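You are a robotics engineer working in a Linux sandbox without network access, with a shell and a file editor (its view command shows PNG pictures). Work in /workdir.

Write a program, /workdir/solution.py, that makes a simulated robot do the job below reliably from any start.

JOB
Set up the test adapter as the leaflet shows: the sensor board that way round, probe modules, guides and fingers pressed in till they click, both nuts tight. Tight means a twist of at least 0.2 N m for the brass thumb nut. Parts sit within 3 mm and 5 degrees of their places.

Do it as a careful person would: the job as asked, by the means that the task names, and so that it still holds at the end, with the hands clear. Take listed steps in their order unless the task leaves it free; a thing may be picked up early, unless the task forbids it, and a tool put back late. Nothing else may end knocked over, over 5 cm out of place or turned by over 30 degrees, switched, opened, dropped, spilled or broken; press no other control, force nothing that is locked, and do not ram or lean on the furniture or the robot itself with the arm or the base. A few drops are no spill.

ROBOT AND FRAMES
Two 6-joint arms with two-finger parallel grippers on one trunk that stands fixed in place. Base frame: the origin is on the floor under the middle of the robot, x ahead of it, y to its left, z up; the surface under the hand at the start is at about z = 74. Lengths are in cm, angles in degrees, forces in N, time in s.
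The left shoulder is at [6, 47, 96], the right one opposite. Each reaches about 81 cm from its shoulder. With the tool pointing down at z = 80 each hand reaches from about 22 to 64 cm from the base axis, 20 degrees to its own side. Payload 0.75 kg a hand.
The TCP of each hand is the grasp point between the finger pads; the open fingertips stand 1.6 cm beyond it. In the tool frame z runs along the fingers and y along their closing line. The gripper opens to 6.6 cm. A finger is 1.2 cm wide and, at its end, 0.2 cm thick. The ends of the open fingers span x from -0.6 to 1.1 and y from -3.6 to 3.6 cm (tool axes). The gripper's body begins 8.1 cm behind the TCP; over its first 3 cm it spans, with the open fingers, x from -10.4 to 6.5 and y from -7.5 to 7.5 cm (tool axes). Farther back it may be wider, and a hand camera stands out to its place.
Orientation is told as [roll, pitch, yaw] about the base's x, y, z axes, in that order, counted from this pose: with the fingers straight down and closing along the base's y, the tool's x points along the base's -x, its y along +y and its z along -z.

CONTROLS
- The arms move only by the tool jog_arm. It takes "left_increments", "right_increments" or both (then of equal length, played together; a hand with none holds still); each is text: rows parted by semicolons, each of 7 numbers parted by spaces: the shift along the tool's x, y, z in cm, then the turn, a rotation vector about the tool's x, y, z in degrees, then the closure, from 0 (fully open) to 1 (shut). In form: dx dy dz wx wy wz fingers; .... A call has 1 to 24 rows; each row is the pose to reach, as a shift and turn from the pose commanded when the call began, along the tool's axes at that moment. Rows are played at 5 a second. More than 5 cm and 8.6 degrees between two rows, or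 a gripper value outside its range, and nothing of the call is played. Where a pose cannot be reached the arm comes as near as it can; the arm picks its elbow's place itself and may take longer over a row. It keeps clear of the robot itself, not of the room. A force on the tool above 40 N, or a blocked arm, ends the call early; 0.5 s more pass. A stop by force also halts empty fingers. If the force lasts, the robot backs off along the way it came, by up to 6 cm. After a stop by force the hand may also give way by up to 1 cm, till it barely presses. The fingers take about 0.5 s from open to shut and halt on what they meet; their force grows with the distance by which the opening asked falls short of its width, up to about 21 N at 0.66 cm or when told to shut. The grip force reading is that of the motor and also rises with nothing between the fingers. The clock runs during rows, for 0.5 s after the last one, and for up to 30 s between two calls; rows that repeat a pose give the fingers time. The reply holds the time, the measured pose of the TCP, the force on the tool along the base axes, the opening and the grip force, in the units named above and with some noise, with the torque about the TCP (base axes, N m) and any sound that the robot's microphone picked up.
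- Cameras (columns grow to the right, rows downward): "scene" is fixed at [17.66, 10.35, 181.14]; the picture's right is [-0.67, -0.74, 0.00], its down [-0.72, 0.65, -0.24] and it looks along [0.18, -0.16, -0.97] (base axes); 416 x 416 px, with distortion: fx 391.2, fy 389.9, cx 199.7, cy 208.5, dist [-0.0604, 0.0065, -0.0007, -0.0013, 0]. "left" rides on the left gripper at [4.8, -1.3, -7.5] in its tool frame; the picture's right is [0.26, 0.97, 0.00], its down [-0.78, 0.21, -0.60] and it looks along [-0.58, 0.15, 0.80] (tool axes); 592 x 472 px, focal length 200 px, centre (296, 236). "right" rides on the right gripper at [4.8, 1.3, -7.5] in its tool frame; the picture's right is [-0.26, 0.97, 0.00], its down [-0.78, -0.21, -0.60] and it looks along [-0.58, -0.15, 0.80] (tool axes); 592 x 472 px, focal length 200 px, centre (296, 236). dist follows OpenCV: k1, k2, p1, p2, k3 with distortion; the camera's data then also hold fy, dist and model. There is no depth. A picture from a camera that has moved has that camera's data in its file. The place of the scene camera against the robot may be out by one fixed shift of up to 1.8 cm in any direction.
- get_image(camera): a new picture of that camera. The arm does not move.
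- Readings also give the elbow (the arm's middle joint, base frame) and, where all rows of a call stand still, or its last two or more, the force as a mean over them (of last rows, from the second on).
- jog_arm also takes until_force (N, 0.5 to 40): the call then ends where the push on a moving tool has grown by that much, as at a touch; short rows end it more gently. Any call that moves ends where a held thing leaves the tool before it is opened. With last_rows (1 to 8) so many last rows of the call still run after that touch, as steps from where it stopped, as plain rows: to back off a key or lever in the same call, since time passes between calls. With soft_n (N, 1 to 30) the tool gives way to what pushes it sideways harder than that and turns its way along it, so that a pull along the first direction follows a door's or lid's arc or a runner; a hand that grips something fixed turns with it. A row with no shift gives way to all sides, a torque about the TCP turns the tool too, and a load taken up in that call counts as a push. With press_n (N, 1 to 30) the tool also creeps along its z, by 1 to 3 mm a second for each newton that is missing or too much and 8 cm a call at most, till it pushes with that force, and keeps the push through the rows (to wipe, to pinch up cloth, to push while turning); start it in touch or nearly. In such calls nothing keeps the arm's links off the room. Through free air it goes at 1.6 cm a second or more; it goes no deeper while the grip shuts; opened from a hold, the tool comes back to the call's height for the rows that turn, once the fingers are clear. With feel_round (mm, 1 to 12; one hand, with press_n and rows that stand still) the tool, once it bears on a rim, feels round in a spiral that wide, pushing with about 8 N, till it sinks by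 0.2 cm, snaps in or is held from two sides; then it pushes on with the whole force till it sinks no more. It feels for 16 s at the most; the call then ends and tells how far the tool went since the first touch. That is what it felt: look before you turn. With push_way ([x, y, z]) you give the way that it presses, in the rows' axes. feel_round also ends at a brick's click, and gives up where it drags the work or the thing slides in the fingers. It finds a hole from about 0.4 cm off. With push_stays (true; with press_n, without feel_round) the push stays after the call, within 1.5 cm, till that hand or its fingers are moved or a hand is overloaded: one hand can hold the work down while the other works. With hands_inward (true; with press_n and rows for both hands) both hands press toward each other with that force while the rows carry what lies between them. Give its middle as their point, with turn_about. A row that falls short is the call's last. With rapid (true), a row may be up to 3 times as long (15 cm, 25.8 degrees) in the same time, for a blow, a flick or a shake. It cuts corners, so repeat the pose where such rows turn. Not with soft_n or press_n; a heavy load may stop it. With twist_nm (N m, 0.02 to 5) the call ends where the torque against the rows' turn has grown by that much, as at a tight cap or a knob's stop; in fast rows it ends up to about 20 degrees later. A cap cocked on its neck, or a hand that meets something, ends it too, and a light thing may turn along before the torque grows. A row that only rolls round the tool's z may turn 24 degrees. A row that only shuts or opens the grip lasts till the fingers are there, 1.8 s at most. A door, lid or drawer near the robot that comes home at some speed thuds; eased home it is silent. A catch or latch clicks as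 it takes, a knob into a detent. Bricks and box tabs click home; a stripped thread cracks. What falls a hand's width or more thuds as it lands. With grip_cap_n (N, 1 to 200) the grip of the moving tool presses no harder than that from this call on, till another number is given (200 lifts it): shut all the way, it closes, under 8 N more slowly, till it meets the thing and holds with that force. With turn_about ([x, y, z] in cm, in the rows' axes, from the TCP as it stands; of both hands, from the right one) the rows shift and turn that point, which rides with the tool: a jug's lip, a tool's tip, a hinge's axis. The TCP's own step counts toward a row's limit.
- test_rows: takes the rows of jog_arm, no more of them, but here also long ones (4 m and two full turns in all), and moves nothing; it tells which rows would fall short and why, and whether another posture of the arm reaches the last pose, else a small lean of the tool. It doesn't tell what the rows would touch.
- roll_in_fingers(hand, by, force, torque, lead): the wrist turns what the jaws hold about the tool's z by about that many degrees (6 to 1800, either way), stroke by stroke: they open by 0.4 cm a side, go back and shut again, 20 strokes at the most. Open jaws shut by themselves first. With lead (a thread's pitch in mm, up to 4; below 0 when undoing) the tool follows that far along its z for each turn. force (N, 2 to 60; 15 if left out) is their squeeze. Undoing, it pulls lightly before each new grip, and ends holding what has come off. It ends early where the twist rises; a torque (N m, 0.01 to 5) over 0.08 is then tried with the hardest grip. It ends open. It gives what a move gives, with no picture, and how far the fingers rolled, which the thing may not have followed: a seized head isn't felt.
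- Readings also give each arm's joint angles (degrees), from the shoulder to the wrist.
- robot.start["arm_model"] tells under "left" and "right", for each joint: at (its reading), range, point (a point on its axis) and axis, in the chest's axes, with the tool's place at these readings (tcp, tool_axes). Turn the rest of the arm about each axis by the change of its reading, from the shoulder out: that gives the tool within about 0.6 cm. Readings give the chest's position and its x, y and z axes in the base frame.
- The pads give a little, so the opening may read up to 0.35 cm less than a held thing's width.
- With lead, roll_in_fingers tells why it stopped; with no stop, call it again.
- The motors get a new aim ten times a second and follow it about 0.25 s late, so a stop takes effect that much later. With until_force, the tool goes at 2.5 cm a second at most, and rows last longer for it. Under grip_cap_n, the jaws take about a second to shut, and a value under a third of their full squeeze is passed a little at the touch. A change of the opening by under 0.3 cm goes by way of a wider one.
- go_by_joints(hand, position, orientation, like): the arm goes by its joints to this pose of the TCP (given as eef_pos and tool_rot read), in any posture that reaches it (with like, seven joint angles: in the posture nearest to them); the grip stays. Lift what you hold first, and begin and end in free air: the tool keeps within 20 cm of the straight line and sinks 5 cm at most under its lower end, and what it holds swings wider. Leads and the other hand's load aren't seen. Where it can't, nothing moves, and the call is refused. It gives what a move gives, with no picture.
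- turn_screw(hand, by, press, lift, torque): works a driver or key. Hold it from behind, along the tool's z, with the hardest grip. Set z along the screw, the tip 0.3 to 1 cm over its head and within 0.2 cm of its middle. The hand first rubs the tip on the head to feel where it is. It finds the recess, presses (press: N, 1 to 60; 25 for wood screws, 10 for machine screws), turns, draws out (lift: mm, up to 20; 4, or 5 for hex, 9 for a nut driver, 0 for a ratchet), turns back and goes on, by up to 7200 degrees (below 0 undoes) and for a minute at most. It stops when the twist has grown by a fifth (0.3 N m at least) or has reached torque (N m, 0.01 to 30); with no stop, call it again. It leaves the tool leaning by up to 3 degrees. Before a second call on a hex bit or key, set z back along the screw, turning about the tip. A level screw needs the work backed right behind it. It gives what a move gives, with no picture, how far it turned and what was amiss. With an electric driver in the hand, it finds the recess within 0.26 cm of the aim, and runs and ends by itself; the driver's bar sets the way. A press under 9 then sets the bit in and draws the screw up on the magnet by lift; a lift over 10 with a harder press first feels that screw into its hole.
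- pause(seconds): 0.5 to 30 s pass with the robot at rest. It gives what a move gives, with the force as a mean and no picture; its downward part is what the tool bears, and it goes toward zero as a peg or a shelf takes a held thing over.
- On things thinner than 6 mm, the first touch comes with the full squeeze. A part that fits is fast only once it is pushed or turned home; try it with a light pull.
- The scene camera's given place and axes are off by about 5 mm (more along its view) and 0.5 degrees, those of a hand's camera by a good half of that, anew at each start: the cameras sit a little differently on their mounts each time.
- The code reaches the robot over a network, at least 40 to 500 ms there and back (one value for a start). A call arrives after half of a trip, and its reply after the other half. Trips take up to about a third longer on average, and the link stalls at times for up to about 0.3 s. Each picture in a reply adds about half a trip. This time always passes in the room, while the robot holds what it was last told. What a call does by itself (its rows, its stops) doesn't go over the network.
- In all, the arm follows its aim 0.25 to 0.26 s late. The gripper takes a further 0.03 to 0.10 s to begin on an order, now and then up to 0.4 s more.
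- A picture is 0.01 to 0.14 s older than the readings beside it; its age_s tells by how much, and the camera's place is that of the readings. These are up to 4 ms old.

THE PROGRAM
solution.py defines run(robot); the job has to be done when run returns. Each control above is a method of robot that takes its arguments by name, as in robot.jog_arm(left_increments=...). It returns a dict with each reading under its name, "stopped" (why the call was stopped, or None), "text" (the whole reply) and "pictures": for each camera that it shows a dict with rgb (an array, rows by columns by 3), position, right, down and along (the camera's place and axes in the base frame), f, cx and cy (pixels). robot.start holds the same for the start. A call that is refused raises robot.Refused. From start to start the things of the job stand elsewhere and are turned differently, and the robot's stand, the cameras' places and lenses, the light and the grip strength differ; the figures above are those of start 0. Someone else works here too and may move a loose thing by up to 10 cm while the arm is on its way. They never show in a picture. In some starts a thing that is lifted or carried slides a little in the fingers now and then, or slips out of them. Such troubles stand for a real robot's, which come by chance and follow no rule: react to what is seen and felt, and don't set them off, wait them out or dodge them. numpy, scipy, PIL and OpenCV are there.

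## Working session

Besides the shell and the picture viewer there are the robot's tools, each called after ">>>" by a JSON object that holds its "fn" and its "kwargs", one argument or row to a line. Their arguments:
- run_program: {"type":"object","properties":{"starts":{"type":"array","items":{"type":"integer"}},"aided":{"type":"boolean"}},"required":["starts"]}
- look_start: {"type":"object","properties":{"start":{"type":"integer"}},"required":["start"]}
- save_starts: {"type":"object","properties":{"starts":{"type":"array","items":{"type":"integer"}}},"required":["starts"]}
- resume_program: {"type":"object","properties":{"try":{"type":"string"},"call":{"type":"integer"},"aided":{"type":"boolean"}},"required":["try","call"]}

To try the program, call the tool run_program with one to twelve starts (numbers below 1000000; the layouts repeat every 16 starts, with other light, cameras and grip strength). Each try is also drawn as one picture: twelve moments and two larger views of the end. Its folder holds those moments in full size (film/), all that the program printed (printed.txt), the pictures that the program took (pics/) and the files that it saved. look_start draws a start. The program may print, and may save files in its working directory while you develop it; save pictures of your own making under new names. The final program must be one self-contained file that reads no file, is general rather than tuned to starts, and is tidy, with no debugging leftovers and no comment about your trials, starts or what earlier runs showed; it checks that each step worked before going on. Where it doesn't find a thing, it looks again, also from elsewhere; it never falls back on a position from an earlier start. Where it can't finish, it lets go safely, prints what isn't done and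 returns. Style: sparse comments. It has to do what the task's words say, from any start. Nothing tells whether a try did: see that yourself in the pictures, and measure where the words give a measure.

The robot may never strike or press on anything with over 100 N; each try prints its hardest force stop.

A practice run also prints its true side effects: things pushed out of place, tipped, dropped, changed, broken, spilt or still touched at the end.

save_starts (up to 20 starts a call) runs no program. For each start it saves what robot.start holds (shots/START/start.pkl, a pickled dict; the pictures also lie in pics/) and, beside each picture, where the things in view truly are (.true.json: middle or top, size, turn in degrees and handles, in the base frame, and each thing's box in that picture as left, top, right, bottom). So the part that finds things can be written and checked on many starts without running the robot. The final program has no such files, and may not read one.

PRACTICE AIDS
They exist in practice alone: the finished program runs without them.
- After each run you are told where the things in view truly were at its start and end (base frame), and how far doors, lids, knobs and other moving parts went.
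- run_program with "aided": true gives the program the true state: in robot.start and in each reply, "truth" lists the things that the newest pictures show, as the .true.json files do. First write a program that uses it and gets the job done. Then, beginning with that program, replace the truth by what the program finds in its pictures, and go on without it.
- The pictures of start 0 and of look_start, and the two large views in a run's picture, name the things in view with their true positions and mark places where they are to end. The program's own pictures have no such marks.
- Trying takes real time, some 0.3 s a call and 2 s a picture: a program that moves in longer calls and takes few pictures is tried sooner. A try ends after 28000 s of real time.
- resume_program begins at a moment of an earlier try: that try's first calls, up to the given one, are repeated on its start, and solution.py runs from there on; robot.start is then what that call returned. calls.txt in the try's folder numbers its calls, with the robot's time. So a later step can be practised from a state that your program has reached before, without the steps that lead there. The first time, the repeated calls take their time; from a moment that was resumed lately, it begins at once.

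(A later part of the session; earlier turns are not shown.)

```bash
cd /workdir && cat src/h_job.py
```

```text
# -------------------------------------------------------------------- the job

PROBES = ((0, 0), (0, 0), (-0.12, 0), (0.12, 0), (0, 0.12), (0, -0.12), (-0.24, 0), (0.24, 0), (0, 0.24), (0, -0.24))
NUDGES = ((4, 0), (7, 0), (6, 4), (6, -4), (8, 0))
SHOVES = ((4, 0), (7, 0), (10, 0), (13, 0), (13, 5), (13, -4), (16, 0), (16, 7), (16, -5), (20, 0))
NAIL = np.array([1.0, 0.0, 1.68])
TIGHT = 0.26
ATTEMPTS = 9


class Job(Hands):
    """Carries out the leaflet's steps."""

    def __init__(self, robot):
        super().__init__(robot)
        self.mark = 0

    def clicked(self):
        """Whether the part in work has clicked and not come loose again."""
        return self.heard[self.mark:][-1:] == ['snap']

    def line_up(self, arm, view, seat):
        """The base plate's pose in this view, told by the part that has the seat's hole."""
        base = self.every(BASE)[0]
        T = self.rig.learn_base(arm, view, BASE.shape, self.in_view(base))
        T = self.rig.base() if T is None else T
        for thing in self.things:
            thing.pose = self.rig.base() @ inv(base.pose) @ thing.pose if thing.done else thing.pose
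        base.pose = self.rig.base()
        dbg('  base', between(base.pose, T))
        if seat.host:
            host = self.every(seat.host)[0]
            own = inv(base.pose) @ host.pose
            fit = refine(view, host.kind.shape, T @ own, T @ own, spread(0.1, 0.1, 0.04, 0.15, 0.15, 0.3),
                         self.in_view(host), (4, 3, 2, 2))
            dbg('  host %.2f' % fit.share, between(T @ own, fit.pose))
            T = fit.pose @ inv(own) if fit.share > 0.4 else T
        return T

    def take_aim(self, seat):
        """Measures the held part and its seat in one picture; returns the part's goal."""
        view = self.hold.arm.look()
        goal = self.line_up(self.hold.arm, view, seat) @ self.hold.goal
        self.inspect(view)
        return goal

    def offset(self, goal, point):
        return apply(self.hold.place, point) - apply(goal, point)

    def enter(self, seat, foot, tipped=np.eye(4)):
        """Pecks with the part's foot till it sinks into its hole; returns the goal and the sideways aim."""
        hold, arm = self.hold, self.hold.arm
        self.go(arm, hold.tool(shifted(self.rig.base() @ hold.goal @ tipped, (seat.entry + 2) * UP)))
        goal, out = self.take_aim(seat), arm.outward(arm.pose)
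        for probe in PROBES:
            aside = probe @ np.array([out, np.cross(UP, out)]) + seat.beyond * unit(arm.pose[:3, 2] * [1, 1, 0])
            T = hold.tool(shifted(goal @ tipped, aside + seat.entry * UP))
            arm.slide(arm.hover(T, apply(hold.pose, foot), 0.6, 0.06) + seat.reach)
            dbg('land', probe, self.offset(goal, foot) - seat.entry * UP, arm.reply[arm.side + '_ft_force'][2], between(goal @ tipped, hold.place)[3:])
            q = arm.q
            for down, outward in NUDGES:
                if self.offset(goal, foot)[2] > seat.entry - seat.depth:
                    arm.push(q, down, outward, apply(hold.place, foot))
                    dbg('   push', down, outward, self.offset(goal, foot) - seat.entry * UP, arm.reply[arm.side + '_ft_force'][2])
            felt = self.offset(goal, foot)[2] < seat.entry - seat.depth
            goal = self.take_aim(seat)
            seen, lean = self.offset(goal, foot), lean_of(inv(goal @ tipped) @ hold.place)
            dbg('   seen', seen - seat.entry * UP, 'lean %.1f' % lean)
            if self.clicked() or felt and seen[2] < seat.entry - seat.depth + 0.12 and norm(seen[:2]) < 0.45 and lean < 7:
                return goal, seen * [1, 1, 0] / 2
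        raise Halt('the %s does not go into its hole' % seat.kind.name)

    def lower(self, seat, goal, aside, height):
        """Leads the held part down its studs or hole, as far as it goes freely."""
        hold, arm = self.hold, self.hold.arm
        start = hold.place[2, 3] - goal[2, 3]
        for h in np.linspace(start, height, int(max(start - height, 0) / 1.6) + 2)[1:]:
            arm.move(hold.tool(shifted(goal, aside + h * UP)), 0.6)
            dbg('  lower %.2f' % h, gap(goal, hold.place), arm.reply[arm.side + '_ft_force'])
            if hold.place[2, 3] - goal[2, 3] > h + 0.6:
                break
        if hold.place[2, 3] - goal[2, 3] > max(seat.entry - 0.6, height + 0.7):
            raise Halt('the %s jams' % seat.kind.name)

    def bear(self, arm, shoves, travel):
        """Pushes down, and to and fro, ever harder till it clicks or the hand has sunk that far; then eases off."""
        q, floor = arm.q, arm.pose[2, 3] - travel
        point = apply(arm.pose, PAD)
        for down, outward in shoves:
            if self.clicked() or arm.pose[2, 3] < floor:
                break
            arm.push(q, down, outward, point)
            dbg('   bear', down, outward, apply(arm.pose, PAD) - point, arm.reply[arm.side + '_ft_force'])
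        arm.push(arm.q, 3.5, 0, point)

    def click(self, seat):
        hold = self.hold
        goal, aside = self.enter(seat, -seat.kind.foot * UP)
        if seat.entry > 1.5:
            self.lower(seat, goal, aside, 0.3)
        self.bear(hold.arm, SHOVES, hold.place[2, 3] - goal[2, 3] + 0.6)
        if not self.clicked():
            raise Halt('the %s does not click' % seat.kind.name)

    def slip_on(self, seat):
        self.lower(seat, *self.enter(seat, np.zeros(3)), seat.release)

    def span(self, seat):
        """Puts a plate on both studs: the hole near the hand first, then the far one."""
        hold, arm = self.hold, self.hold.arm
        side = 1 if apply(hold.grip.pose, PAD - (0, 0, 2))[1] > 0 else -1
        hinge = frame((0, side * STUD, 0))

        def tipped(lift, swing=0.0):
            return hinge @ frame(turn=rz(swing) @ rx(-side * lift)) @ inv(hinge)

        goal, aside = self.enter(seat, hinge[:3, 3], tipped(3))
        bias = 0.0
        for swing in (0, 0, 0.6, -0.6, 1.2, -1.2, 1.8, -1.8):
            arm.move(hold.tool(shifted(goal @ tipped(2.5, swing - bias), aside + (seat.entry - 0.7) * UP)), 0.5)
            arm.move(hold.tool(shifted(goal @ tipped(-0.3, swing - bias), aside + (seat.entry - 0.8) * UP)), 0.5)
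            bias += 0.6 * (between(goal, hold.place)[5] - swing)
            goal = self.take_aim(seat)
            dbg('level', swing, '%.2f' % bias, self.offset(goal, hinge[:3, 3]) - seat.entry * UP, self.offset(goal, -hinge[:3, 3]) - seat.entry * UP)
            if self.offset(goal, -hinge[:3, 3])[2] < seat.entry - 0.4:
                return self.lower(seat, goal, aside, seat.release)
        raise Halt('the %s does not go over the far stud' % seat.kind.name)

    def examine(self, seat):
        """Looks at a part that was let go over its seat; returns its pose in the seat's frame."""
        thing, arm = seat.thing, self.active
        if arm is None or norm(gap(arm.pose, thing.pose)[:2]) > 16:
            arm = self.vantage(thing.pose[:2, 3], 22.0)
        view = arm.look()
        thing.astray = True
        goal = self.line_up(arm, view, seat) @ seat.pose
        goal = min((goal @ turn for turn in thing.kind.turns), key=lambda T: norm(between(T, thing.pose)[3:]))
        tip, turn = (1.5, 0.7) if thing.kind in TOPS else (3.0, 0.01 if thing.kind.round else 3.0)
        top = min(seat.entry + 0.3, gap(goal, thing.pose)[2] + (2.5 if thing.kind in TOPS else 0.9))
        tries = [(goal, 0.2)] + [(shifted(goal, h * UP), 0.35) for h in np.arange(0.5, top, 0.7)]
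        if seat.entry < 1:
            tries += [(goal @ frame((0, 0, -0.2), rot(lean)) @ frame(0.7 * UP), 0.2)
                      for lean in ((11, 0, 0), (-11, 0, 0), (22, 0, 0), (-22, 0, 0), (0, 12, 0), (0, -12, 0))]
        fits = [locate(view, thing.kind.shape, T, spread(0.1, 0.1, up, tip, tip, turn), self.placed()) for T, up in tries]
        fit = max(fits, key=lambda f: min(1.0, f.count / 8) * f.share + 0.07 * (f is fits[0])
                  + 0.2 * colour_match(view, thing, f.pose))
        dbg('examine', ['%.2f' % f.share for f in fits], '%d' % fit.count, 'tint %.2f' % colour_match(view, thing, fit.pose), between(goal, fit.pose), self.heard[self.mark:], snap('examine', view, [(thing.kind.shape, fit.pose)]))
        if fit.share + 0.4 * min(colour_match(view, thing, fit.pose), 0.5) < 0.52:
            seat.filled = False
            raise Halt('the %s is not on its seat' % thing.kind.name)
        thing.pose, thing.astray = fit.pose, False
        return inv(goal) @ fit.pose

    def press(self, seat, spot):
        """Presses on a spot of a part with the shut fingers."""
        thing = seat.thing
        room, point, options = Room(self.placed(thing)), apply(thing.pose, spot), []
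        for arm in self.arms:
            for heading in range(-180, 180, 15):
                for tilt in range(15, 48, 4):
                    R = leaning(heading, tilt)
                    T = frame(point - R @ NAIL, R)
                    options.append((max(strain(arm, T), strain(arm, shifted(T, 2 * UP))) + (tilt / 35) ** 4
                                    + (arm is not self.active), arm, T))
        options = sorted(options, key=lambda option: option[0])[:40]
        cost, arm, T = min(((cost + tightness(*np.subtract(room.clearance(arm.side, shifted(T, -0.4 * UP), 0.0), 0.15)), arm, T)
                            for cost, arm, T in options), key=lambda option: option[0])
        dbg('press', arm.side, '%.2f' % cost, '%.0f %.0f' % (yaw_of(T @ frame(turn=DOWN)), 180 - lean_of(T)))
        if cost == np.inf:
            raise Halt('no finger gets to the %s' % thing.kind.name)
        self.go(arm, shifted(T, 2.2 * UP))
        arm.fingers(0.0)
        self.examine(seat)
        T = shifted(T, apply(thing.pose, spot) - point)
        if norm(apply(thing.pose, spot) - point) < 0.6:
            arm.slide(arm.hover(T, NAIL, 0.7, 0.12) + 0.1)
            dbg('  touch', gap(T, arm.pose), arm.reply[arm.side + '_ft_force'])
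            self.bear(arm, SHOVES[:3], 1.6)
        arm.move(shifted(arm.pose, 2 * UP - 1.5 * arm.pose[:3, 2]), 1.0)
        arm.fingers(3.0)

    def finish(self, seat):
        """Checks a part that was let go, and presses it down where it hangs on a stud."""
        kind = seat.kind
        for attempt in range(4):
            off = self.examine(seat)
            if kind is NUT:
                return self.tighten(seat)
            if seat.way == 'click':
                if self.clicked():
                    return
                break
            ends = [np.array([0, y, TOPS[kind]]) for y in (-7.7, 7.7)] if seat.way == 'span' \
                else [np.array([0.65 * kind.round, 0, skin(kind.shape)[:, 2].max()])]
            high = max(ends, key=lambda spot: apply(off, spot)[2])
            if norm(off[:2, 3]) > 0.5:
                break
            if apply(off, high)[2] - high[2] < 0.25 and lean_of(off) < 4.5 + 3 * (kind not in TOPS):
                return
            if attempt < 3:
                self.press(seat, high)
        seat.filled = False
        raise Halt('the %s does not sit right' % kind.name)

    def tighten(self, seat):
        """Turns the nut down stroke by stroke, till the wrist feels it tight on the bar."""
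        nut, room, options = seat.thing, Room(self.placed(seat.thing)), []
        low = self.rig.base() @ seat.pose
        for arm in self.arms:
            ahead = np.degrees(np.arctan2(*(low[:2, 3] - sided(arm.side, frame(SHOULDER))[:2, 3])[::-1]))
            for grip in NUT.rests[0].grips[:7]:
                good = [h for h in ahead + np.arange(-55, 56, 5) if all(
                    strain(arm, frame(low[:3, 3] + up * UP, rz(h)) @ grip.pose) < 3.5 for up in (-0.2, 1.5))
                    and min(room.clearance(arm.side, frame(low[:3, 3], rz(h)) @ grip.pose, 3.6)) > 0.2]
                if len(good) > 4 and np.ptp(good) < 5 * len(good):
                    options.append((np.ptp(good) - 2.5 * grip.tilt, arm, grip, good[-1], good[0]))
        if not options:
            raise Halt('no hand can turn the nut')
        _, arm, grip, first, last = max(options, key=lambda option: option[0])
        place, heights, twists, peaks = nut.pose[:3, 3].copy(), [], [], []
        dbg('tighten', arm.side, grip.tilt, first, last)

        def arc(start, end, sink):
            path = [arm.q]
            for h in np.linspace(start, end, int(abs(end - start) / 7.2) + 2)[1:]:
                path.append(arm.joints(frame(place - sink * UP, rz(h)) @ grip.pose, path[-1]))
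            return path[1:]

        T = frame(place, rz(first)) @ grip.pose
        arm.fingers(3.7, 1)
        self.go(arm, shifted(T, 2.5 * UP))
        for stroke in range(int(4500 / (first - last))):
            stalled = len(heights) > 6 and heights[-6] - place[2] < 0.08
            near = place[2] - low[2, 3] < (0.5 if stalled else 0.27)
            if stroke % 3 == 0 or near:
                view = arm.look()
                low = self.line_up(arm, view, seat) @ seat.pose
                fit = locate(view, NUT.shape, frame(np.r_[low[:2, 3], place[2]]), spread(0.06, 0.06, 0.15, 0.7, 0.7, 0.01))
                if fit.share > 0.4:
                    place, nut.pose = np.r_[(low[:2, 3] + fit.pose[:2, 3]) / 2, fit.pose[2, 3]], fit.pose
                dbg('stroke', stroke, 'h %.2f share %.2f' % (place[2] - low[2, 3], fit.share), stroke % 9 or snap('nut', view, [(NUT.shape, fit.pose)]))
            if stroke == 0:
                arm.slide(arm.hover(frame(place, rz(first)) @ grip.pose, PAD, 1.5, 0.15))
            heights.append(place[2])
            if len(heights) > 12 and heights[-12] - place[2] < 0.05:
                break
            steps = np.linspace(first, last, int((first - last) / 14) + 2 if near else 2)
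            for start, end in zip(steps, steps[1:]):
                arm.follow(arc(start, end, 0.12), 0.0 if start == first else None)
                twists.append(arm.reply[arm.side + '_moment'] @ arm.pose[:3, 2] / arm.pose[2, 2])
            peaks.append(near * (max(twists[1 - len(steps):]) - np.median(twists)))
            dbg(near and say('    tw', np.array(twists[1 - len(steps):]), 'peak %.2f' % peaks[-1], arm.width))
            if sum(peak > TIGHT for peak in peaks[-3:]) > 1:
                arm.follow([arm.q], 3.7)
                arm.move(shifted(arm.pose, 2 * UP - 2 * arm.pose[:3, 2]), 1.5)
                return
            place[2] -= 0.125 * (first - last) / 360 * (not near)
            arm.follow(arc(last, first, 0.0), 3.7)
        raise Halt('the nut does not get tight')

    def fetch(self, seat):
        """Picks the seat's part up, by way of the table where it needs another hand or grip."""
        if seat.thing is None:
            spare = [thing for thing in self.every(seat.kind) if not thing.done]
            seat.thing = max(spare, key=lambda thing: thing.pose[1, 3] * np.sign(seat.pose[1, 3] + 0.1))
        thing = seat.thing
        for _ in range(4):
            if self.hold is None:
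                for lost in (thing.holder, thing):
                    if lost and lost.astray:
                        self.find(lost)
                home = self.rig.base() @ seat.pose
                fitted = norm(gap(home, thing.pose)[:2]) < 1
                self.pick(self.plan(thing, seat), max(3.5, thing.kind.foot * bool(thing.holder) + 1.6,
                                                      fitted * (seat.entry + 1.5 + gap(thing.pose, home)[2])))
            if self.hold.rest is None:
                return
            self.put_down()
        raise Halt('the %s cannot be brought to its seat' % thing.kind.name)

    def install(self, seat):
        for attempt in range(ATTEMPTS):
            dbg('=====', seat.kind.name, seat.pose[:3, 3], 'attempt', attempt, 'call', self.robot.n)
            try:
                if attempt:
                    self.recover()
                    if self.hold and self.hold.rest is None and self.hold.failed and seat.kind.rests[0].steady:
                        self.set_aside()
                if not seat.filled:
                    self.fetch(seat)
                    self.mark, self.hold.failed = len(self.heard), True
                    getattr(self, seat.way)(seat)
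                    seat.filled = True
                    self.let_go(self.hold.place)
                self.finish(seat)
                seat.thing.done = True
                if seat.kind not in (NUT,):
                    seat.thing.pose = min((self.rig.base() @ seat.pose @ turn for turn in seat.kind.turns),
                                          key=lambda T: norm(between(T, seat.thing.pose)[3:]))
                return
            except (Halt, self.robot.Refused) as why:
                print('%s: %s' % (seat.kind.name, why))
                dbg('HALT', why)
        raise Halt('the %s could not be fitted' % seat.kind.name)

    def withdraw(self):
        """Puts down what is held and takes the hands away."""
        for action in (self.recover, lambda: self.hold and self.set_aside(),
                       lambda: self.active and self.go(self.active, sided(self.active.side, ASIDE))):
            try:
                action()
            except (Halt, self.robot.Refused) as why:
                print(why)


def run(robot):
    job, seats = Job(robot), sum(leaflet_steps(), [])
    try:
        job.survey()
        for seat in seats:
            job.install(seat)
    except (Halt, robot.Refused) as why:
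        print('Stopped: %s. Not done: %s.' % (why, ', '.join(
            seat.kind.name for seat in seats if not (seat.thing and seat.thing.done))))
    job.withdraw()
```

```bash
cd /workdir && cat src/d_parts.py src/e_plan.py
```

```text
# ----------------------------------------------------------------- the parts
# Each frame has x across the thing, y along it to the left, and z = 0 at the face it rests on.

STUD, STUD_TOP = 9.5, 8.4
SHORT, PLATE, TALL, BRIDGE = 1.8, 0.8, 3.0, 1.0


def base_shape():
    shape = Shape().box((0, 0), (8.97, 22.92), -2.2, 0, foot=0, sides=0.4)
    for k in range(6):
        shape.rect((0, (2.5 - k) * 1.9), (2.01, 1.23), 0, 0.7)
    for i in (-1, 1):
        shape.drum((0, i * STUD), 0.395, 0, 6.5, top=0, foot=0.5).drum((0, i * STUD), 0.36, 6.5, STUD_TOP, foot=0)
        shape.box((0, i * 12.57), (2.38, 2.2), -2.2, -1.7, foot=0, sides=0)
    return shape


def module_shape():
    shape = Shape().box((0, 0), (2.59, 1.49), 0, 1.39, top=0.5).box((0, 0), (1.8, 1.0), -0.67, 0, top=0)
    return shape.solid((0, 0), (1.6, 0.6), 1.39, 2.5)


def guide_shape():
    shape = Shape().solid((0, 0), (3.2, 1.2), 0, 1.06).solid((0, 0), (3.2, 0.46), 0, 1.6)
    shape.box((0, 0), (2.0, 0.6), -0.6, 0, top=0)
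    outline = [(-0.6, 0), (-0.6, 1.06), (-0.23, 1.6), (0.23, 1.6), (0.6, 1.06), (0.6, 0)]
    for k, (y, z) in enumerate(outline):
        shape.line((-1.6, y, z), (1.6, y, z), 1.0 if z < 0.5 else 0.6)
        for x in (-1.6, 1.6):
            shape.line((x, y, z), (x, *outline[k - 1]))
    return shape


def sleeve_shape(height):
    return Shape().drum((0, 0), 0.88, 0, height).ring((0, 0), 0.455, height, 0.6)


def nut_shape():
    return Shape().drum((0, 0), 1.25, 0.4, 1.4).drum((0, 0), 0.75, 0, 0.4, 0, 0, 0).ring((0, 0), 0.42, 1.4, 0.6)


def carrier_shape():
    shape = Shape().box((0, 0), (5.57, 21.6), 0, PLATE, foot=0.6).rect((0, 0), (3.08, 11.58), PLATE)
    shape.boxes.clear()
    for i in (-1, 1):
        shape.solid((0, i * 8.28), (5.6, 5.04), 0, PLATE).solid((i * 2.17, 0), (1.26, 12.0), 0, PLATE)
        shape.rect((0, i * 6.83), (2.05, 0.7), PLATE).ring((0, i * STUD), 0.46, PLATE)
        shape.line((i * 2.81, -6.1, 1.25), (i * 2.81, 6.1, 1.25), 0.4).solid((i * 2.6, 0), (0.4, 12.3), PLATE, 1.2)
    return shape


def board_shape():
    shape = Shape().box((0, 0), (4.6, 12.4), 0, 0.16, foot=0.3, sides=0)
    return shape.box((0, 0), (2.39, 3.0), 0.16, 1.56, foot=0.6).box((0, -5.42), (3.17, 0.79), 0.16, 1.16)


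def bridge_shape():
    shape = Shape().box((0, 0), (3.6, 21.6), 0, BRIDGE, foot=0.6)
    for y, radius in ((-STUD, 0.43), (-4.2, 0.32), (0, 0.32), (4.2, 0.32), (STUD, 0.43)):
        shape.ring((0, y), radius, BRIDGE)
    return shape


def pin_shape(length):
    shape = Shape().drum((0, 0), 0.78, 0, 1.4, foot=0.7).drum((0, 0), 0.28, 0.55 - length, 0, top=0, foot=0)
    return shape.drum((0, 0), 0.1, -length, 0.55 - length, top=0, sides=2.0, foot=1.0, flare=0.18)


def tray_shape():
    return Shape().box((0, 0), (9.97, 17.95), 0, 1.2, foot=0.6)


def block_shape():
    return Shape().box((0, 0), (5.0, 12.0), 0, 4.2, foot=0.6)


def leaflet_shape():
    shape = Shape()
    for k in range(3):
        shape.solid((0.4 + 3.5 * k, 0), (0.6, 42), 7 * k, 7 * k + 7)
    return shape


# ------------------------------------------------------------ grips and room

PAD = np.array([0.5, 0.0, 1.3])
TIP_CORNERS = np.array([(-0.6, 0.0, 1.66), (1.1, 0.0, 1.66)])


def hull(points):
    return np.asarray(points), np.unique(ConvexHull(points).equations.round(5), axis=0)


FINGER = [hull(np.vstack([corners((-0.6, 1.1), (0, 0.22), (1.66,)), corners((-2.8, 2.5), (0.4, 2.95), (-4.3, -5.9))])),
          hull(SLIDE)]
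BODY = [hull(corners(*span)) for span in (
    ((-2.3, 2.1), (-7.6, 7.6), (-9.9, -7.3)), ((2.0, 6.6), (0.1, 2.9), (-9.4, -6.8)),
    ((-4.0, 3.2), (-3.4, 3.4), (-23.0, -9.8)), ((-11.5, -4.0), (-2.5, 2.5), (-13.7, -9.3)))]


def skin(shape):
    """Points on the edges and faces of a shape's solids."""
    if not hasattr(shape, 'skin'):
        points = []
        for low, high in shape.boxes:
            for axis in range(3):
                for step in (0.2, 0.7):
                    spans = [np.linspace(a, b, int((b - a) / step) + 2) if (k == axis) == (step < 0.5) else (a, b)
                             for k, (a, b) in enumerate(zip(low, high))]
                    points.append(corners(*spans))
        for x, y, z0, z1, r in shape.drums:
            turn = np.linspace(0, 2 * np.pi, int(r * 20) + 4)
            points += [np.c_[x + r * np.cos(turn), y + r * np.sin(turn), np.full(len(turn), z)]
                       for z in np.linspace(z0, z1, int((z1 - z0) / 0.35) + 2)]
        shape.skin = np.vstack(points)
    return shape.skin


def distance_to(shape, points):
    nearest = np.full(len(points), np.inf)
    for low, high in shape.boxes:
        nearest = np.minimum(nearest, np.maximum(low - points, points - high).max(1))
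    for x, y, z0, z1, r in shape.drums:
        aside = np.hypot(points[:, 0] - x, points[:, 1] - y) - r
        nearest = np.minimum(nearest, np.max([aside, z0 - points[:, 2], points[:, 2] - z1], 0))
    return nearest


class Room:
    """The solids of some things and the table, to keep the hand clear of."""

    def __init__(self, placed):
        self.placed = placed
        self.points = np.vstack([np.zeros((1, 3))] + [apply(T, skin(shape)) for shape, T in placed])

    def clearance(self, side, T, width):
        """How far the fingers and the hand's body are from the nearest solid."""
        local = apply(inv(T), self.points)
        local = local[(np.abs(local[:, 1]) < 10) & (np.abs(local[:, 0] + 2.5) < 11.5) & (local[:, 2] < 4)]
        near = local[(np.abs(local[:, 0]) < 4) & (local[:, 2] > -9)]
        near[:, 1] = np.abs(near[:, 1]) - width / 2
        back = local[local[:, 2] < -4] * [1, -1 if side == 'left' else 1, 1]
        fingers, body = (min([3.0] + [(points @ faces[:, :3].T + faces[:, 3]).max(1).min() for _, faces in hulls
                                      if len(points)]) for points, hulls in ((near, FINGER), (back, BODY)))
        tips = apply(T, np.vstack([on_finger(FINGER[0][0], width, sign) for sign in (-1, 1)]))
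        for shape, pose in self.placed:
            if norm(pose[:2, 3] - T[:2, 3]) < 16:
                fingers = min(fingers, distance_to(shape, apply(inv(pose), tips)).min())
        mirrored = np.vstack([points for points, _ in BODY]) * [1, -1 if side == 'left' else 1, 1]
        return min(fingers, tips[:, 2].min() - TABLE), min(body, apply(T, mirrored)[:, 2].min() - TABLE)

    def distance(self, shape, T):
        """How far a shape at that pose is from the nearest solid."""
        near = self.points[np.abs(self.points - T[:3, 3]).max(1) < np.abs(skin(shape)).max() * 1.5 + 5]
        return min(5.0, distance_to(shape, apply(inv(T), near)).min()) if len(near) else 5.0


class Grip:
    """A way to hold a thing: the tool's pose in the thing's frame, and the width between the pads.

    A canted grip leans across the fingers too, to reach farther; level is the same grip without that.
    """

    def __init__(self, point, floor, heading, tilt, width, cost, back=0.0, cant=0):
        R = rot(rz(heading)[:, 0] * cant) @ leaning(heading, tilt)
        place = point - (R @ PAD + back * rz(heading)[:, 0])[:2]
        self.pose = frame(np.r_[place, floor - abs(cant) / 55 - (TIP_CORNERS @ R.T)[:, 2].min()], R)
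        self.heading, self.tilt, self.width, self.cant = heading, tilt, width, cant
        self.cost = cost + (tilt / 45) ** 4 + abs(cant) / 8
        self.level = Grip(point, floor, heading, tilt, width, cost, back) if cant else self


def grips(floor, heading, width, cost=0.0, point=(0.0, 0.0), back=0.0, tilts=range(15, 56, 4), cant=0):
    """Grips at all tilts; floor is the height of the fingers' lowest corner."""
    return [Grip(np.array(point), floor, heading, tilt, width, cost, back, cant) for tilt in tilts]


def strain(arm, T):
    """How awkward a pose is for the arm; endless where it is out of reach."""
    if not 20 < norm(wrist_of(arm.side, T)) < 62.5:
        return np.inf
    q = arm.joints(T)
    margin = np.minimum(q - LIMITS[:, 0], LIMITS[:, 1] - q).min()
    if margin < 0:
        return np.inf
    return (max(0, 40 - q[2]) / 10) ** 2 + (max(0, 20 - abs(q[4])) / 10) ** 2 + max(0, 1 - margin / 5) \
        + (q[3] / 130) ** 2 + (q[5] / 170) ** 2


def tightness(fingers, body):
    if fingers < -0.1 or body < 0.3:
        return np.inf
    return 4 * max(0, 0.3 - fingers) + 15 * max(0, -fingers) + 2 * max(0, 1.2 - body) ** 2


def stance(arm, kind, pose, grip, room, spare, rise, bound=np.inf):
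    """The cheapest tool pose for this grip on a thing at that pose, with its cost."""
    poses = [pose @ turn @ grip.pose for turn in kind.turns]
    best = bound, None
    for cost, T in sorted(((strain(arm, T), T) for T in poses), key=lambda option: option[0]):
        if cost >= best[0]:
            break
        cost = max(cost, strain(arm, shifted(T, rise * UP)))
        cost += tightness(*room.clearance(arm.side, T, grip.width + spare)) if cost < best[0] else 0
        best = (cost, T) if cost < best[0] else best
    return best if best[1] is not None else (np.inf, None)


# --------------------------------------------------------- kinds and their seats

class Rest:
    """A way for a thing to lie; pose leads from a level frame on its support to the thing's own."""

    def __init__(self, pose, spots, grips, span, steady=True):
        self.pose, self.spots, self.grips, self.span, self.steady = pose, spots, grips, span, steady


class Kind:
    """A sort of part: its shape, the turns that leave it the same, and the ways it can lie, upright first."""

    def __init__(self, name, shape, spots, grips=(), turns=(0, 180), steady=True):
        self.name, self.shape, self.turns = name, shape, [frame(turn=rz(angle)) for angle in turns]
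        self.round, self.foot = len(turns) > 2, -skin(shape)[:, 2].min()
        span = 0 if self.round else 360 // len(turns)
        self.rests = [Rest(frame(self.foot * UP), [(colour, points + self.foot * UP, weight)
                                                   for colour, points, weight in spots], grips, span, steady)]

    def fallen(self, colour, size, turns):
        """Adds the ways in which a small part of that body size may lie after a fall."""
        for turn in turns:
            middle = turn @ (0, 0, size[2] / 2)
            pose = frame(np.r_[-middle[:2], -(skin(self.shape) @ turn.T)[:, 2].min()], turn)
            extent, height = np.abs(turn @ size), middle[2] + pose[2, 3]
            inverted, own = turn[2, 2] < -0.5, []
            for heading in (0, 90, 180, 270):
                endwise = abs(rz(heading)[:, 1] @ turn[:, 2]) > 0.5
                width = np.ptp(skin(self.shape)[:, 2]) if endwise else np.abs(rz(heading)[:, 1]) @ extent
                if not (endwise and self.round):
                    own += grips(max(0.12, height - 0.8), heading, width, 2.0 * endwise,
                                 tilts=range(-15, 35, 12) if endwise else range(-50, 56, 7))
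            for grip in own:
                grip.pose = inv(pose) @ grip.pose
            self.rests.append(Rest(pose, blob(colour, extent[:2], height), own,
                                   0 if inverted and self.round else 180 if inverted else 360, not inverted))
        return self


class Thing:
    """A part on the table; astray tells that it isn't where pose says."""

    def __init__(self, kind, pose, holder=None):
        self.kind, self.pose, self.holder, self.rest = kind, pose, holder, kind.rests[0]
        self.astray = self.done = False


def blob(colour, size, z):
    """The coloured spots of a small part."""
    around = rim((0, 0), np.add(size, 1.7), z)
    return [(colour, patch((0, 0), np.multiply(size, 0.85), z), 2.0), (colour, around, -1.0), ('mat', around, 0.5)]


def slab(colour, size, z, inner=None):
    """The coloured spots of a large part."""
    inner = patch((0, 0), size, z, (3, 10)) if inner is None else inner
    return [(colour, inner, 2.0), ('mat', rim((0, 0), np.add(size, 2.2), z / 2, 24), 1.0)]


ROUND = range(-180, 180, 12)
ON_SIDE, ON_END, INVERTED = rx(90), ry(90), rx(180)
POCKETS = corners((-2.9, 2.9), (7.2, 2.4, -2.4, -7.2), (1.2,))
STANDS = corners((0,), (4.5, 0, -4.5), (4.2,))

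LEAFLET = Kind('leaflet', leaflet_shape(), [
    ('white', patch((2.5, 0), (3, 40), 0, (3, 16)), 2.0), ('mat', patch((-1.2, 0), (0, 40), 0, (1, 16)), 1.5),
    ('mat', corners((1.0,), (-24, -23, 23, 24), (0,)), 0.7)], turns=(0,))
BASE = Kind('base', base_shape(), [('white', patch((0, 0), (9, 23), 0, (4, 10)), 2.0),
                                   ('mat', rim((0, 0), np.array([11.5, 25.5]), -1, 24), 1.5)])
TRAY = Kind('tray', tray_shape(), slab('black', (10, 18), 1.2, np.vstack([
    patch((0, 0), (0, 18), 1.2, (1, 8)), patch((0, 0), (10, 14.4), 1.2, (4, 3))])))
STAND = Kind('finger stand', block_shape(), slab('black', (5.8, 12.8), 4.0, corners((-1.8, 1.8), range(-5, 6, 2), (3.6,)))
             + [('black', STANDS + 1.3 * UP, -0.4)])
CARRIER = Kind('carrier', carrier_shape(), slab('white', (5.6, 21.6), PLATE, np.vstack([
    corners((-1.9, 0, 1.9), (-10, -8.3, -6.6, 6.6, 8.3, 10), (PLATE,)), corners((-2.2, 2.2), range(-4, 5, 2), (PLATE,))]))
    + [('white', patch((0, 0), (0, 10), 0.4, (1, 5)), -0.7)],
    grips(0.1, 0, 5.04, point=(0, 8.28)) + grips(0.1, 0, 5.04, point=(0, -8.28)))
BOARD = Kind('sensor board', board_shape(), [
    ('green', corners((-1.5, 0, 1.5), (-3.7, -2.5, 2.3, 3.8, 5.3), (0.16,)), 2.0),
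    ('green', rim((0, 0), np.array([6.2, 14]), 0), -1.0), ('white', patch((0, 0), (2, 2.6), 1.5, (2, 2)), 0.5),
    ('blue', patch((0, -5.4), (3, 0), 1, (3, 1)), 1.0)],
    sum((grips(0.4, heading + half, width, cost) for half in (0, 180)
         for heading, width, cost in ((0, 3.0, 0), (90, 2.4, 0), (38.6, 3.84, 0.5), (-38.6, 3.84, 0.5))), []), (0,))
BAR = Kind('bar', bridge_shape(), slab('brown', (3.6, 21.6), BRIDGE),
           sum((grips(0.1, 90, 3.6, 0.3 * s, (0, -s)) for s in (0, 2, 3, 4, 6)), [])
           + sum((grips(0.1, 90, 3.7, tilts=range(-15, 46, 10), cant=cant) for cant in (0, -7, 7, -13, 13, -19, 19)), []))
MODULE_GRIPS = grips(1.6, 0, 0.6, back=-0.1) + grips(1.6, 90, 1.6, 2.5, back=-0.2) \
    + grips(1.6, 64, 1.7, 1.5, back=-0.2) + grips(1.6, -64, 1.7, 1.5, back=-0.2)
RED, BLUE, YELLOW = (Kind(colour + ' probe module', module_shape(), blob(colour, (2.6, 1.5), 0.7), MODULE_GRIPS)
                     .fallen(colour, (2.6, 1.5, 1.4), (ON_SIDE, ON_END, INVERTED)) for colour in ('red', 'blue', 'yellow'))
GUIDE = Kind('guide', guide_shape(), blob('black', (3.2, 1.2), 0.7), grips(0.15, 0, 1.2) + grips(0.2, 90, 3.2)
             + grips(0.15, 69.6, 3.39, 0.5) + grips(0.15, -69.6, 3.39, 0.5)).fallen('black', (3.2, 1.2, 1.2), (ON_SIDE, ON_END))
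SHORT_SLEEVE = Kind('short sleeve', sleeve_shape(SHORT), blob('black', (1.7, 1.7), 0.9), grips(0.4, 0, 1.76),
                    ROUND).fallen('black', (1.76, 1.76, SHORT), (ON_SIDE,))
TALL_SLEEVE = Kind('tall sleeve', sleeve_shape(TALL), [
    ('grey', rim((0, 0), np.full(2, 1.1), TALL, 8), 2.0), ('grey', rim((0, 0), np.full(2, 3.4), TALL), -1.0),
    ('mat', rim((0, 0), np.full(2, 4.4), 1.5), 0.5)], grips(1.3, 0, 1.76), ROUND).fallen('grey', (1.76, 1.76, TALL), (ON_SIDE,))
NUT = Kind('nut', nut_shape(), blob('yellow', (2.3, 2.3), 0.9), grips(0.3, 0, 2.5), ROUND) \
    .fallen('yellow', (2.5, 2.5, 1.4), (ON_SIDE, INVERTED))
WHITE_PIN, ORANGE_PIN = (Kind(name + ' finger', pin_shape(length), blob(colour, (1.5, 1.5), 0.9), grips(0.25, 0, 1.6), ROUND, False)
                         .fallen(colour, (1.6, 1.6, 1.4), (ON_SIDE, INVERTED))
                         for name, colour, length in (('white', 'grey', 3.8), ('orange', 'orange', 2.4)))


class Seat:
    """A part's place on the base plate.

    The part may first touch at entry above it, is led down by reach from there, and is in its hole once it
    has sunk by depth. The fingers need room down to release above the seat.
    """

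    def __init__(self, kind, y, z, way, entry, reach, depth, release=0.0, host=None, beyond=0.0):
        self.kind, self.pose, self.way, self.host = kind, frame((0, y, z)), way, host
        self.entry, self.reach, self.depth, self.release = entry, reach, depth, release
        self.beyond, self.thing, self.filled = beyond, None, False


def leaflet_steps():
    deck, top = SHORT + PLATE, SHORT + PLATE + TALL + BRIDGE
    return [
        [Seat(kind, (2.5 - k) * 1.9, 0, 'click', 0.7, 0.1, 0.22, beyond=0.13)
         for k, kind in enumerate((RED, BLUE, YELLOW, YELLOW, RED, BLUE))],
        [Seat(SHORT_SLEEVE, y, 0, 'slip_on', STUD_TOP, 0.6, 0.35, 0.1) for y in (-STUD, STUD)],
        [Seat(CARRIER, 0, SHORT, 'span', STUD_TOP - SHORT, 0.5, 0.3, 0.3)],
        [Seat(GUIDE, y, deck, 'click', 0.6, 0.1, 0.22, host=CARRIER) for y in (-6.83, 6.83)],
        [Seat(BOARD, 0, deck, 'slip_on', 1.15, 0.6, 0.35, host=CARRIER)],
        [Seat(TALL_SLEEVE, y, deck, 'slip_on', STUD_TOP - deck, 0.6, 0.35, 0.1) for y in (-STUD, STUD)],
        [Seat(BAR, 0, top - BRIDGE, 'span', STUD_TOP - top + BRIDGE, 0.5, 0.3, 0.3)],
        [Seat(NUT, y, top, 'slip_on', STUD_TOP - top, 0.6, 0.3, 0.8) for y in (-STUD, STUD)],
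        [Seat(kind, y, top, 'click', kind.foot, 0.6, 0.4, host=BAR)
         for kind, y in ((WHITE_PIN, 4.2), (ORANGE_PIN, 0), (WHITE_PIN, -4.2))]]
```

```bash
cd /workdir && cat src/f_bench.py; cat ed.py build.py o.sh sec.sh mod.sh; ls runs | tail -20
```

```text
# ---------------------------------------------------------- finding the parts

WORK_AREA = ((53.0, -5.0), (28.0, 52.0))
ASIDE = frame((24, -56, 100), leaning(-25, 5))
BASE_VIEWS = (((-6.5, -10, 16), 30, 15), ((-4.5, -4, 14), 0, 35), ((-1.5, -12, 12), 80, 30))
SWEEP = ((48, -11), (48, 6), (50, -30), (66, -36), (50, 26), (34, -22), (34, -2), (34, 20), (64, 22), (45, -48))
TOPS = {TRAY: 1.2, STAND: 4.2, BASE: 0.0, CARRIER: PLATE, BOARD: 0.16, BAR: BRIDGE}
GROUND = dict.fromkeys((CARRIER, BOARD, BAR), TABLE + 1.2)


def colour_match(view, thing, pose):
    """How well the picture shows a thing's own colour at that pose."""
    colour, points, _ = thing.rest.spots[0]
    points = apply(pose @ inv(thing.rest.pose), points)
    points = points[view.sees(view.project(points))]
    return tint(view, colour, points[None])[0] if len(points) else 0.0


class Bench:
    """Keeps track of the things on the table, looks for them, and leads the hands clear of them."""

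    def __init__(self, robot):
        self.robot, self.things, self.heard, self.misses = robot, [], [], []
        self.arms = [Arm(robot, side, self.heard) for side in ('left', 'right')]
        self.hold = self.active = self.rig = self.scene = None
        self.scene_shift = np.zeros(3)

    def every(self, kind):
        return [thing for thing in self.things if thing.kind is kind]

    def placed(self, *skip):
        skip += (self.hold.thing,) if self.hold else ()
        return [(thing.kind.shape, thing.pose) for thing in self.things
                if thing not in skip and not thing.astray and not (thing.holder and thing.holder.astray)]

    def in_view(self, *skip):
        return self.placed(*skip) + ([(self.hold.thing.kind.shape, self.hold.place)] if self.hold else [])

    def go(self, arm, T):
        """Travels to T at the lowest height that keeps the hand and its load clear."""
        if self.active not in (None, arm):
            self.go(self.active, sided(self.active.side, ASIDE))
        self.active = arm
        if arm.lost:
            arm.regain()
        room, hold = Room(self.placed()), self.hold
        parts = [TIP_CORNERS] + ([apply(hold.pose, skin(hold.thing.kind.shape)[::5])] if hold else [])
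        hang = max(pose[2, 3] - apply(pose, np.vstack(parts))[:, 2].min() for pose in (arm.pose, T))

        def leeway(q):
            pose = forward(arm.side, q + arm.errors[:6])
            fingers, body = room.clearance(arm.side, pose, arm.width)
            return min(fingers, body - 0.3, room.distance(hold.thing.kind.shape, pose @ hold.pose) if hold else 1.0)

        wanted = min(1.0, leeway(arm.q) - 0.1, leeway(arm.joints(T)) - 0.1)
        close = norm(gap(arm.pose, T)[:2]) < 3 and norm(gap(arm.pose, T)[3:]) < 20
        best = -np.inf, None
        for floor in (0.0, 81.0, 83.5, 86.0, 89.0, 94.0)[not close:]:
            path = arm.way(T, floor + hang)
            least = min(leeway((a + b) / 2) for a, b in zip(path, path[1:]))
            least = min([least] + [leeway(q) for q in path])
            best = (least, path) if least > best[0] + 0.1 else best
            if least >= wanted:
                break
        dbg('go', arm.side, T[:3, 3], 'floor', floor, 'least %.2f wanted %.2f' % (best[0], wanted), len(path))
        if best[0] < min(wanted, 0.0) - 0.2:
            raise Halt('the %s hand has no free way' % arm.side)
        arm.follow(best[1])

    def overview(self):
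        """A scene picture with both arms out of the way."""
        if self.active:
            self.go(self.active, sided(self.active.side, ASIDE))
        self.active = None
        self.scene = View(self.robot.get_image(camera='scene')['pictures']['scene'])
        self.scene.pose = shifted(self.scene.pose, self.scene_shift)
        return self.scene

    def vantage(self, place, height=21.0):
        """Takes a hand camera over that place on the table; returns the arm, or None if it is out of reach."""
        for arm in sorted(self.arms, key=lambda a: norm(sided(a.side, frame(SHOULDER))[:2, 3] - place) - 8 * (a is self.active)):
            way = unit(np.r_[place - sided(arm.side, frame(SHOULDER))[:2, 3], 0])
            for tilt in (5, 12, 19, 26, 33):
                R = leaning(np.degrees(np.arctan2(way[1], way[0])), tilt)
                eye = np.r_[place, TABLE + height] - way * height * np.tan(np.radians(tilt + 17))
                T = frame(eye - R @ arm.nominal[:3, 3], R)
                if strain(arm, T) < 2.5 and min(Room(self.placed()).clearance(arm.side, T, OPEN)) > 1.5:
                    arm.fingers(OPEN, 1)
                    self.go(arm, T)
                    return arm
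        return None

    def outlooks(self, places):
        for place in places:
            arm = self.vantage(np.array(place, float))
            if arm:
                yield arm, arm.look(), (place, (14, 14))

    def supports(self, kind, area):
        """The levels on which a thing may lie in that area: height, part of the area, and what carries it."""
        levels = [(z, area, None) for z in {TABLE, GROUND.get(kind, TABLE)}]
        for thing in self.things:
            if thing.kind in TOPS and not thing.astray and kind not in (TRAY, STAND):
                outline = apply(thing.pose, skin(thing.kind.shape))[:, :2]
                low = np.maximum(outline.min(0), np.subtract(*area))
                high = np.minimum(outline.max(0), np.add(*area))
                if (high > low).all():
                    levels.append((thing.pose[2, 3] + TOPS[thing.kind], ((low + high) / 2, (high - low) / 2), thing))
        return levels

    def proposals(self, view, kind, area, rests, levels):
        """Poses at which the colours fit a thing of that kind and no known thing is in the way, best first."""
        others, found = self.placed(), []
        room, middle = Room(others), skin(kind.shape).mean(0, keepdims=True)
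        taken = np.array([np.zeros(3)] + [apply(T, skin(shape).mean(0)) for shape, T in others])
        for rest in rests:
            yaws = np.arange(0, max(rest.span, 1), 6 if np.ptp(skin(kind.shape)) > 10 else 15)
            for z, part, support in levels:
                for score, level in hunt(view, rest.spots, part, z, yaws, 5):
                    pose = level @ rest.pose
                    under = apply(inv(support.pose), level[:3, 3][None]) if support else None
                    if support and distance_to(support.kind.shape, under)[0] > 0.3:
                        continue
                    hidden = any(shape.hides(apply(inv(T), view.pose[:3, 3]), apply(inv(T) @ pose, middle), 0)[0]
                                 for shape, T in others)
                    alone = np.linalg.norm(taken - apply(pose, middle), axis=1).min() > 1.25
                    if score > 0.55 and alone and not hidden and room.distance(kind.shape, shifted(pose, 0.3 * UP)) > -0.35:
                        found.append((score, rest, pose))
        return sorted(found, key=lambda option: -option[0])

    def fit(self, arm, view, shape, pose, rest, own, others):
        """Fits a shape that lies near that pose; own is the doubt about it in its level frame."""
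        cov = self.rig.doubt(arm, pose) + np.linalg.inv(carried(spread(own), rest.pose))
        return locate(view, shape, pose, np.linalg.inv(cov), others)

    def spot(self, arm, view, kind, area, rests, levels):
        """The thing of that kind that colours and edges bear out best in a hand camera's view: merit, rest and pose."""
        best = 0.0, None, None
        for score, rest, pose in self.proposals(view, kind, area, rests, levels)[:7]:
            turn = 0.01 if not rest.span else 3 if kind in TOPS else 9
            fit = self.fit(arm, view, kind.shape, pose, rest, (0.35, 0.35, 0.05, 0.5, 0.5, turn), self.placed())
            merit = score + fit.share - 0.15 * sum(r is rest and norm(gap(T, pose)[:2]) < 1.2 for r, T in self.misses)
            dbg('  cand', kind.name, kind.rests.index(rest), pose[:3, 3], 'score %.2f share %.2f n %d' % (score, fit.share, fit.count))
            if fit.share > 0.35 and fit.count > 5 and merit > best[0]:
                best = merit, rest, fit.pose
        dbg(snap('spot', view, [(kind.shape, best[2])] if best[1] else []))
        return best

    def seek(self, arm, view, kind, area, rests, levels):
        """The rest and pose of a thing in that view, or None; a doubtful find gets a closer look."""
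        merit, rest, pose = self.spot(arm, view, kind, area, rests, levels)
        if 1.15 < merit and (merit < 1.52 or len(rests) > 1):
            arm = self.vantage(pose[:2, 3], 24.0 if kind in TOPS else 17.0)
            if arm:
                area = pose[:2, 3], (2.5, 2.5)
                merit, rest, pose = self.spot(arm, arm.look(), kind, area, rests, [(z, area, on) for z, _, on in levels])
        return (rest, pose) if merit > 1.35 else None

    def shift(self, thing, pose):
        """Moves a thing in the record, with what it holds."""
        for other in self.things:
            if other.holder is thing:
                other.pose = pose @ inv(thing.pose) @ other.pose
        thing.pose = pose

    def find(self, thing):
        """Looks for a thing that has gone astray: near its last place first, then all over the table."""
        kind, last = thing.kind, thing.pose[:2, 3]
        around = [last + step for step in ((0, 0), (-9, 0), (0, -10), (0, 10), (7, 0))]
        for arm, view, area in self.outlooks(around + sorted(SWEEP, key=lambda place: norm(place - last))):
            found = self.seek(arm, view, kind, area, kind.rests, self.supports(kind, area))
            if found:
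                thing.rest, thing.astray = found[0], False
                self.shift(thing, min((found[1] @ turn for turn in kind.turns[:1 if kind.round else 2]),
                                      key=lambda T: norm(between(thing.pose, T)[3:])))
                return
        raise Halt('the %s is nowhere to be seen' % kind.name)

    def sight(self, arm, thing):
        """Measures a thing, with its holder, from close by; marks it as astray if it isn't there."""
        view, main = arm.look(), thing.holder or thing
        shape, kids = Shape().add(main.kind.shape), [other for other in self.things if other.holder is main]
        for kid in kids:
            shape.add(kid.kind.shape, apply(inv(main.pose), kid.pose[:3, 3]))
        tip, turn = (0.12 if main.rest is main.kind.rests[0] else 2.0), (2.0 if main.kind in TOPS else 6.0)
        fit = self.fit(arm, view, shape, main.pose, main.rest,
                       (0.6, 0.6, 0.04, tip, tip, turn if main.rest.span else 0.01), self.placed(main, *kids))
        match = colour_match(view, thing, fit.pose @ inv(main.pose) @ thing.pose)
        dbg('sight', thing.kind.name, 'share %.2f n %d tint %.2f' % (fit.share, fit.count, match), between(main.pose, fit.pose), snap('sight', view, [(shape, fit.pose)]))
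        if fit.share < (0.42 if kids or main.kind in TOPS else 0.3) or (match < 0.2 and not kids):
            main.astray = True
            self.misses.append((main.rest, main.pose))
            raise Halt('the %s is not where it was' % main.kind.name)
        self.shift(main, fit.pose)
        if match < 0.2:
            thing.astray, thing.holder = True, None
            raise Halt('the %s is not in its holder' % thing.kind.name)

    def calibrate(self, base):
        self.rig = Rig(self.arms, base)
        for arm in self.arms:
            known, good = self.rig.learn_mount(arm, self.robot.start['pictures'][arm.side]), 0
            for place, heading, tilt in BASE_VIEWS * 2:
                T = sided(arm.side, frame(place, leaning(heading, tilt)))
                self.go(arm, shifted(T, self.rig.base()[:3, 3]))
                picture = self.robot.get_image(camera=arm.side)['pictures'][arm.side]
                known = known or self.rig.learn_mount(arm, picture)
                good += self.rig.learn_base(arm, arm.view_of(picture), BASE.shape) is not None
                dbg('calib', arm.side, known, good, arm.errors, self.rig.state[24:])
                if good == len(BASE_VIEWS):
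                    break
            if good < 2:
                raise Halt('the %s camera cannot make out the base plate' % arm.side)
        self.scene_shift = (self.rig.base()[:3, 3] - base[:3, 3]) * [1, 1, 0]
        self.scene.pose = shifted(self.scene.pose, self.scene_shift)

    def add(self, kind, pose, rest=None):
        thing = Thing(kind, pose if kind.round or len(kind.turns) < 2 or abs(yaw_of(pose)) < 90 else pose @ kind.turns[1])
        thing.rest = rest or thing.rest
        self.things.append(thing)
        dbg('found', kind.name, pose[:3, 3], '%.1f' % yaw_of(thing.pose))
        return thing

    def fill(self, view, holder, places, kinds, height):
        """Shares the kinds out among a holder's places by the colours seen there."""
        spots = apply(holder.pose, places[:, None] + patch((0, 0), (1.0, 1.0), height))
        match = np.array([tint(view, kind.rests[0].spots[0][0], spots) for kind in kinds])
        for k, i in zip(*linear_sum_assignment(-match)):
            self.things.append(Thing(kinds[k], holder.pose @ frame(places[i]), holder))
        dbg('fill', [(kinds[k].name[:3], i, '%.2f' % match[k, i]) for k, i in zip(*linear_sum_assignment(-match))])

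    def survey(self):
        """Finds the base plate, calibrates the arms on it, and finds every part."""
        for arm in self.arms:
            self.go(arm, sided(arm.side, ASIDE))
        for _ in range(3):
            found = self.proposals(self.overview(), BASE, WORK_AREA, BASE.rests, [(TABLE, WORK_AREA, None)])
            if found and found[0][0] > 0.8:
                break
        if not found:
            raise Halt('the base plate is nowhere to be seen')
        base = self.add(BASE, found[0][2])
        self.calibrate(base.pose)
        base.pose = self.rig.base()
        missing, hints = [LEAFLET, TRAY, STAND, CARRIER, BOARD, BAR, NUT, NUT], []
        for kind in list(missing):
            found = self.proposals(self.scene, kind, WORK_AREA, kind.rests[:1], [(GROUND.get(kind, TABLE), WORK_AREA, None)])
            dbg('scene', kind.name, ['%.2f' % f[0] for f in found])
            if found and found[0][0] > 0.8:
                self.stock(self.scene, self.add(kind, found[0][2]))
                missing.remove(kind)
            elif found and kind is not LEAFLET:
                hints.append(found[0][2][:2, 3])
        missing = [kind for kind in missing if kind is not LEAFLET] + 2 * [TALL_SLEEVE] + 2 * [SHORT_SLEEVE]
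        dbg(snap('scene', self.scene, self.placed()))
        for arm, view, area in self.outlooks(hints + list(SWEEP)):
            kinds = list(dict.fromkeys(missing))
            while kinds:
                searches = {kind: (arm, view, kind, area, kind.rests[:1], [(GROUND.get(kind, TABLE), area, None)]) for kind in kinds}
                merits = {kind: self.spot(*search)[0] for kind, search in searches.items()}
                best = max(merits, key=merits.get)
                found = self.seek(*searches[best])
                if found:
                    self.stock(view, self.add(best, found[1]))
                    missing.remove(best)
                kinds = [kind for kind in kinds if merits[kind] > 1.15 and kind in missing and (found or kind is not best)]
            if not missing:
                return
        raise Halt('not found: ' + ', '.join(kind.name for kind in missing))

    def stock(self, view, thing):
        if thing.kind is TRAY:
            self.fill(view, thing, POCKETS, 2 * [RED, BLUE, YELLOW, GUIDE], 0.9)
        if thing.kind is STAND:
            self.fill(view, thing, STANDS, [WHITE_PIN, WHITE_PIN, ORANGE_PIN], 1.2)
def sub(f,a,b):
    f='/workdir/src/'+[x for x in __import__('os').listdir('/workdir/src') if x.startswith(f)][0]
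    s=open(f).read(); assert s.count(a)==1,(f,s.count(a),a); open(f,'w').write(s.replace(a,b))
def cut(f,a,b,new=''):
    f='/workdir/src/'+[x for x in __import__('os').listdir('/workdir/src') if x.startswith(f)][0]
    s=open(f).read(); assert s.count(a)==1,(f,s.count(a),a); i=s.index(a); j=s.index(b,i+1) if b else len(s); open(f,'w').write(s[:i]+new+s[j:])
"""python3 build.py [out]: concatenates src/*.py without dbg lines"""
import glob,sys,re
text=''.join(open(f).read() for f in sorted(glob.glob('/workdir/src/*.py')))
text=''.join(l for l in text.splitlines(True) if not l.lstrip().startswith('dbg('))
assert not re.search(r'\b(dbg|snap|say)\(',text)
compile(text,'solution.py','exec')
open(sys.argv[1] if len(sys.argv)>1 else '/workdir/solution.py','w').write(text)
print(len(text.splitlines()),'lines')
#!/bin/bash
d=$(ls -d /workdir/runs/*/ | tail -1); cat $d/out.txt | tr -s ' '; tail -5 $d/printed.txt 2>/dev/null | cut -c1-200
#!/bin/bash
# sec.sh run from_regex [nlines] : filtered log from first match
tr -s ' ' < /workdir/runs/$1/out.txt | grep -v "^ base\|^cpu\|^ open\|^ host" | awk -v p="$2" '$0~p{f=1} f' | head -${3:-60} | cut -c1-${4:-150}
#!/bin/bash
# mod.sh RUN nlines : compact insertion log
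for d in runs/$1*; do echo "#### $d"; sed -n '/=====/,$p' $d/out.txt | grep -E "=====|^plan|land|push|seen|bear|HALT|heard|  held" | sed -E 's/probe module//; s/\[ +/[/; s/ +/ /g; s/held [0-9.]+ [0-9.]+ n [0-9]+ /h/; s/ #[0-9]+//; s/<< [0-9]+ jog_arm None heard://' | cut -c1-90 | head -${2:-60}; done
032_start0
033_start0
034_start0
035_start0
035_start1
035_start2
035_start3
036_start1
036_start3
036_start4
036_start5
037_start3
038_start1
038_start4
038_start6
038_start9
039_start1
039_start4
039_start6
039_start9
```

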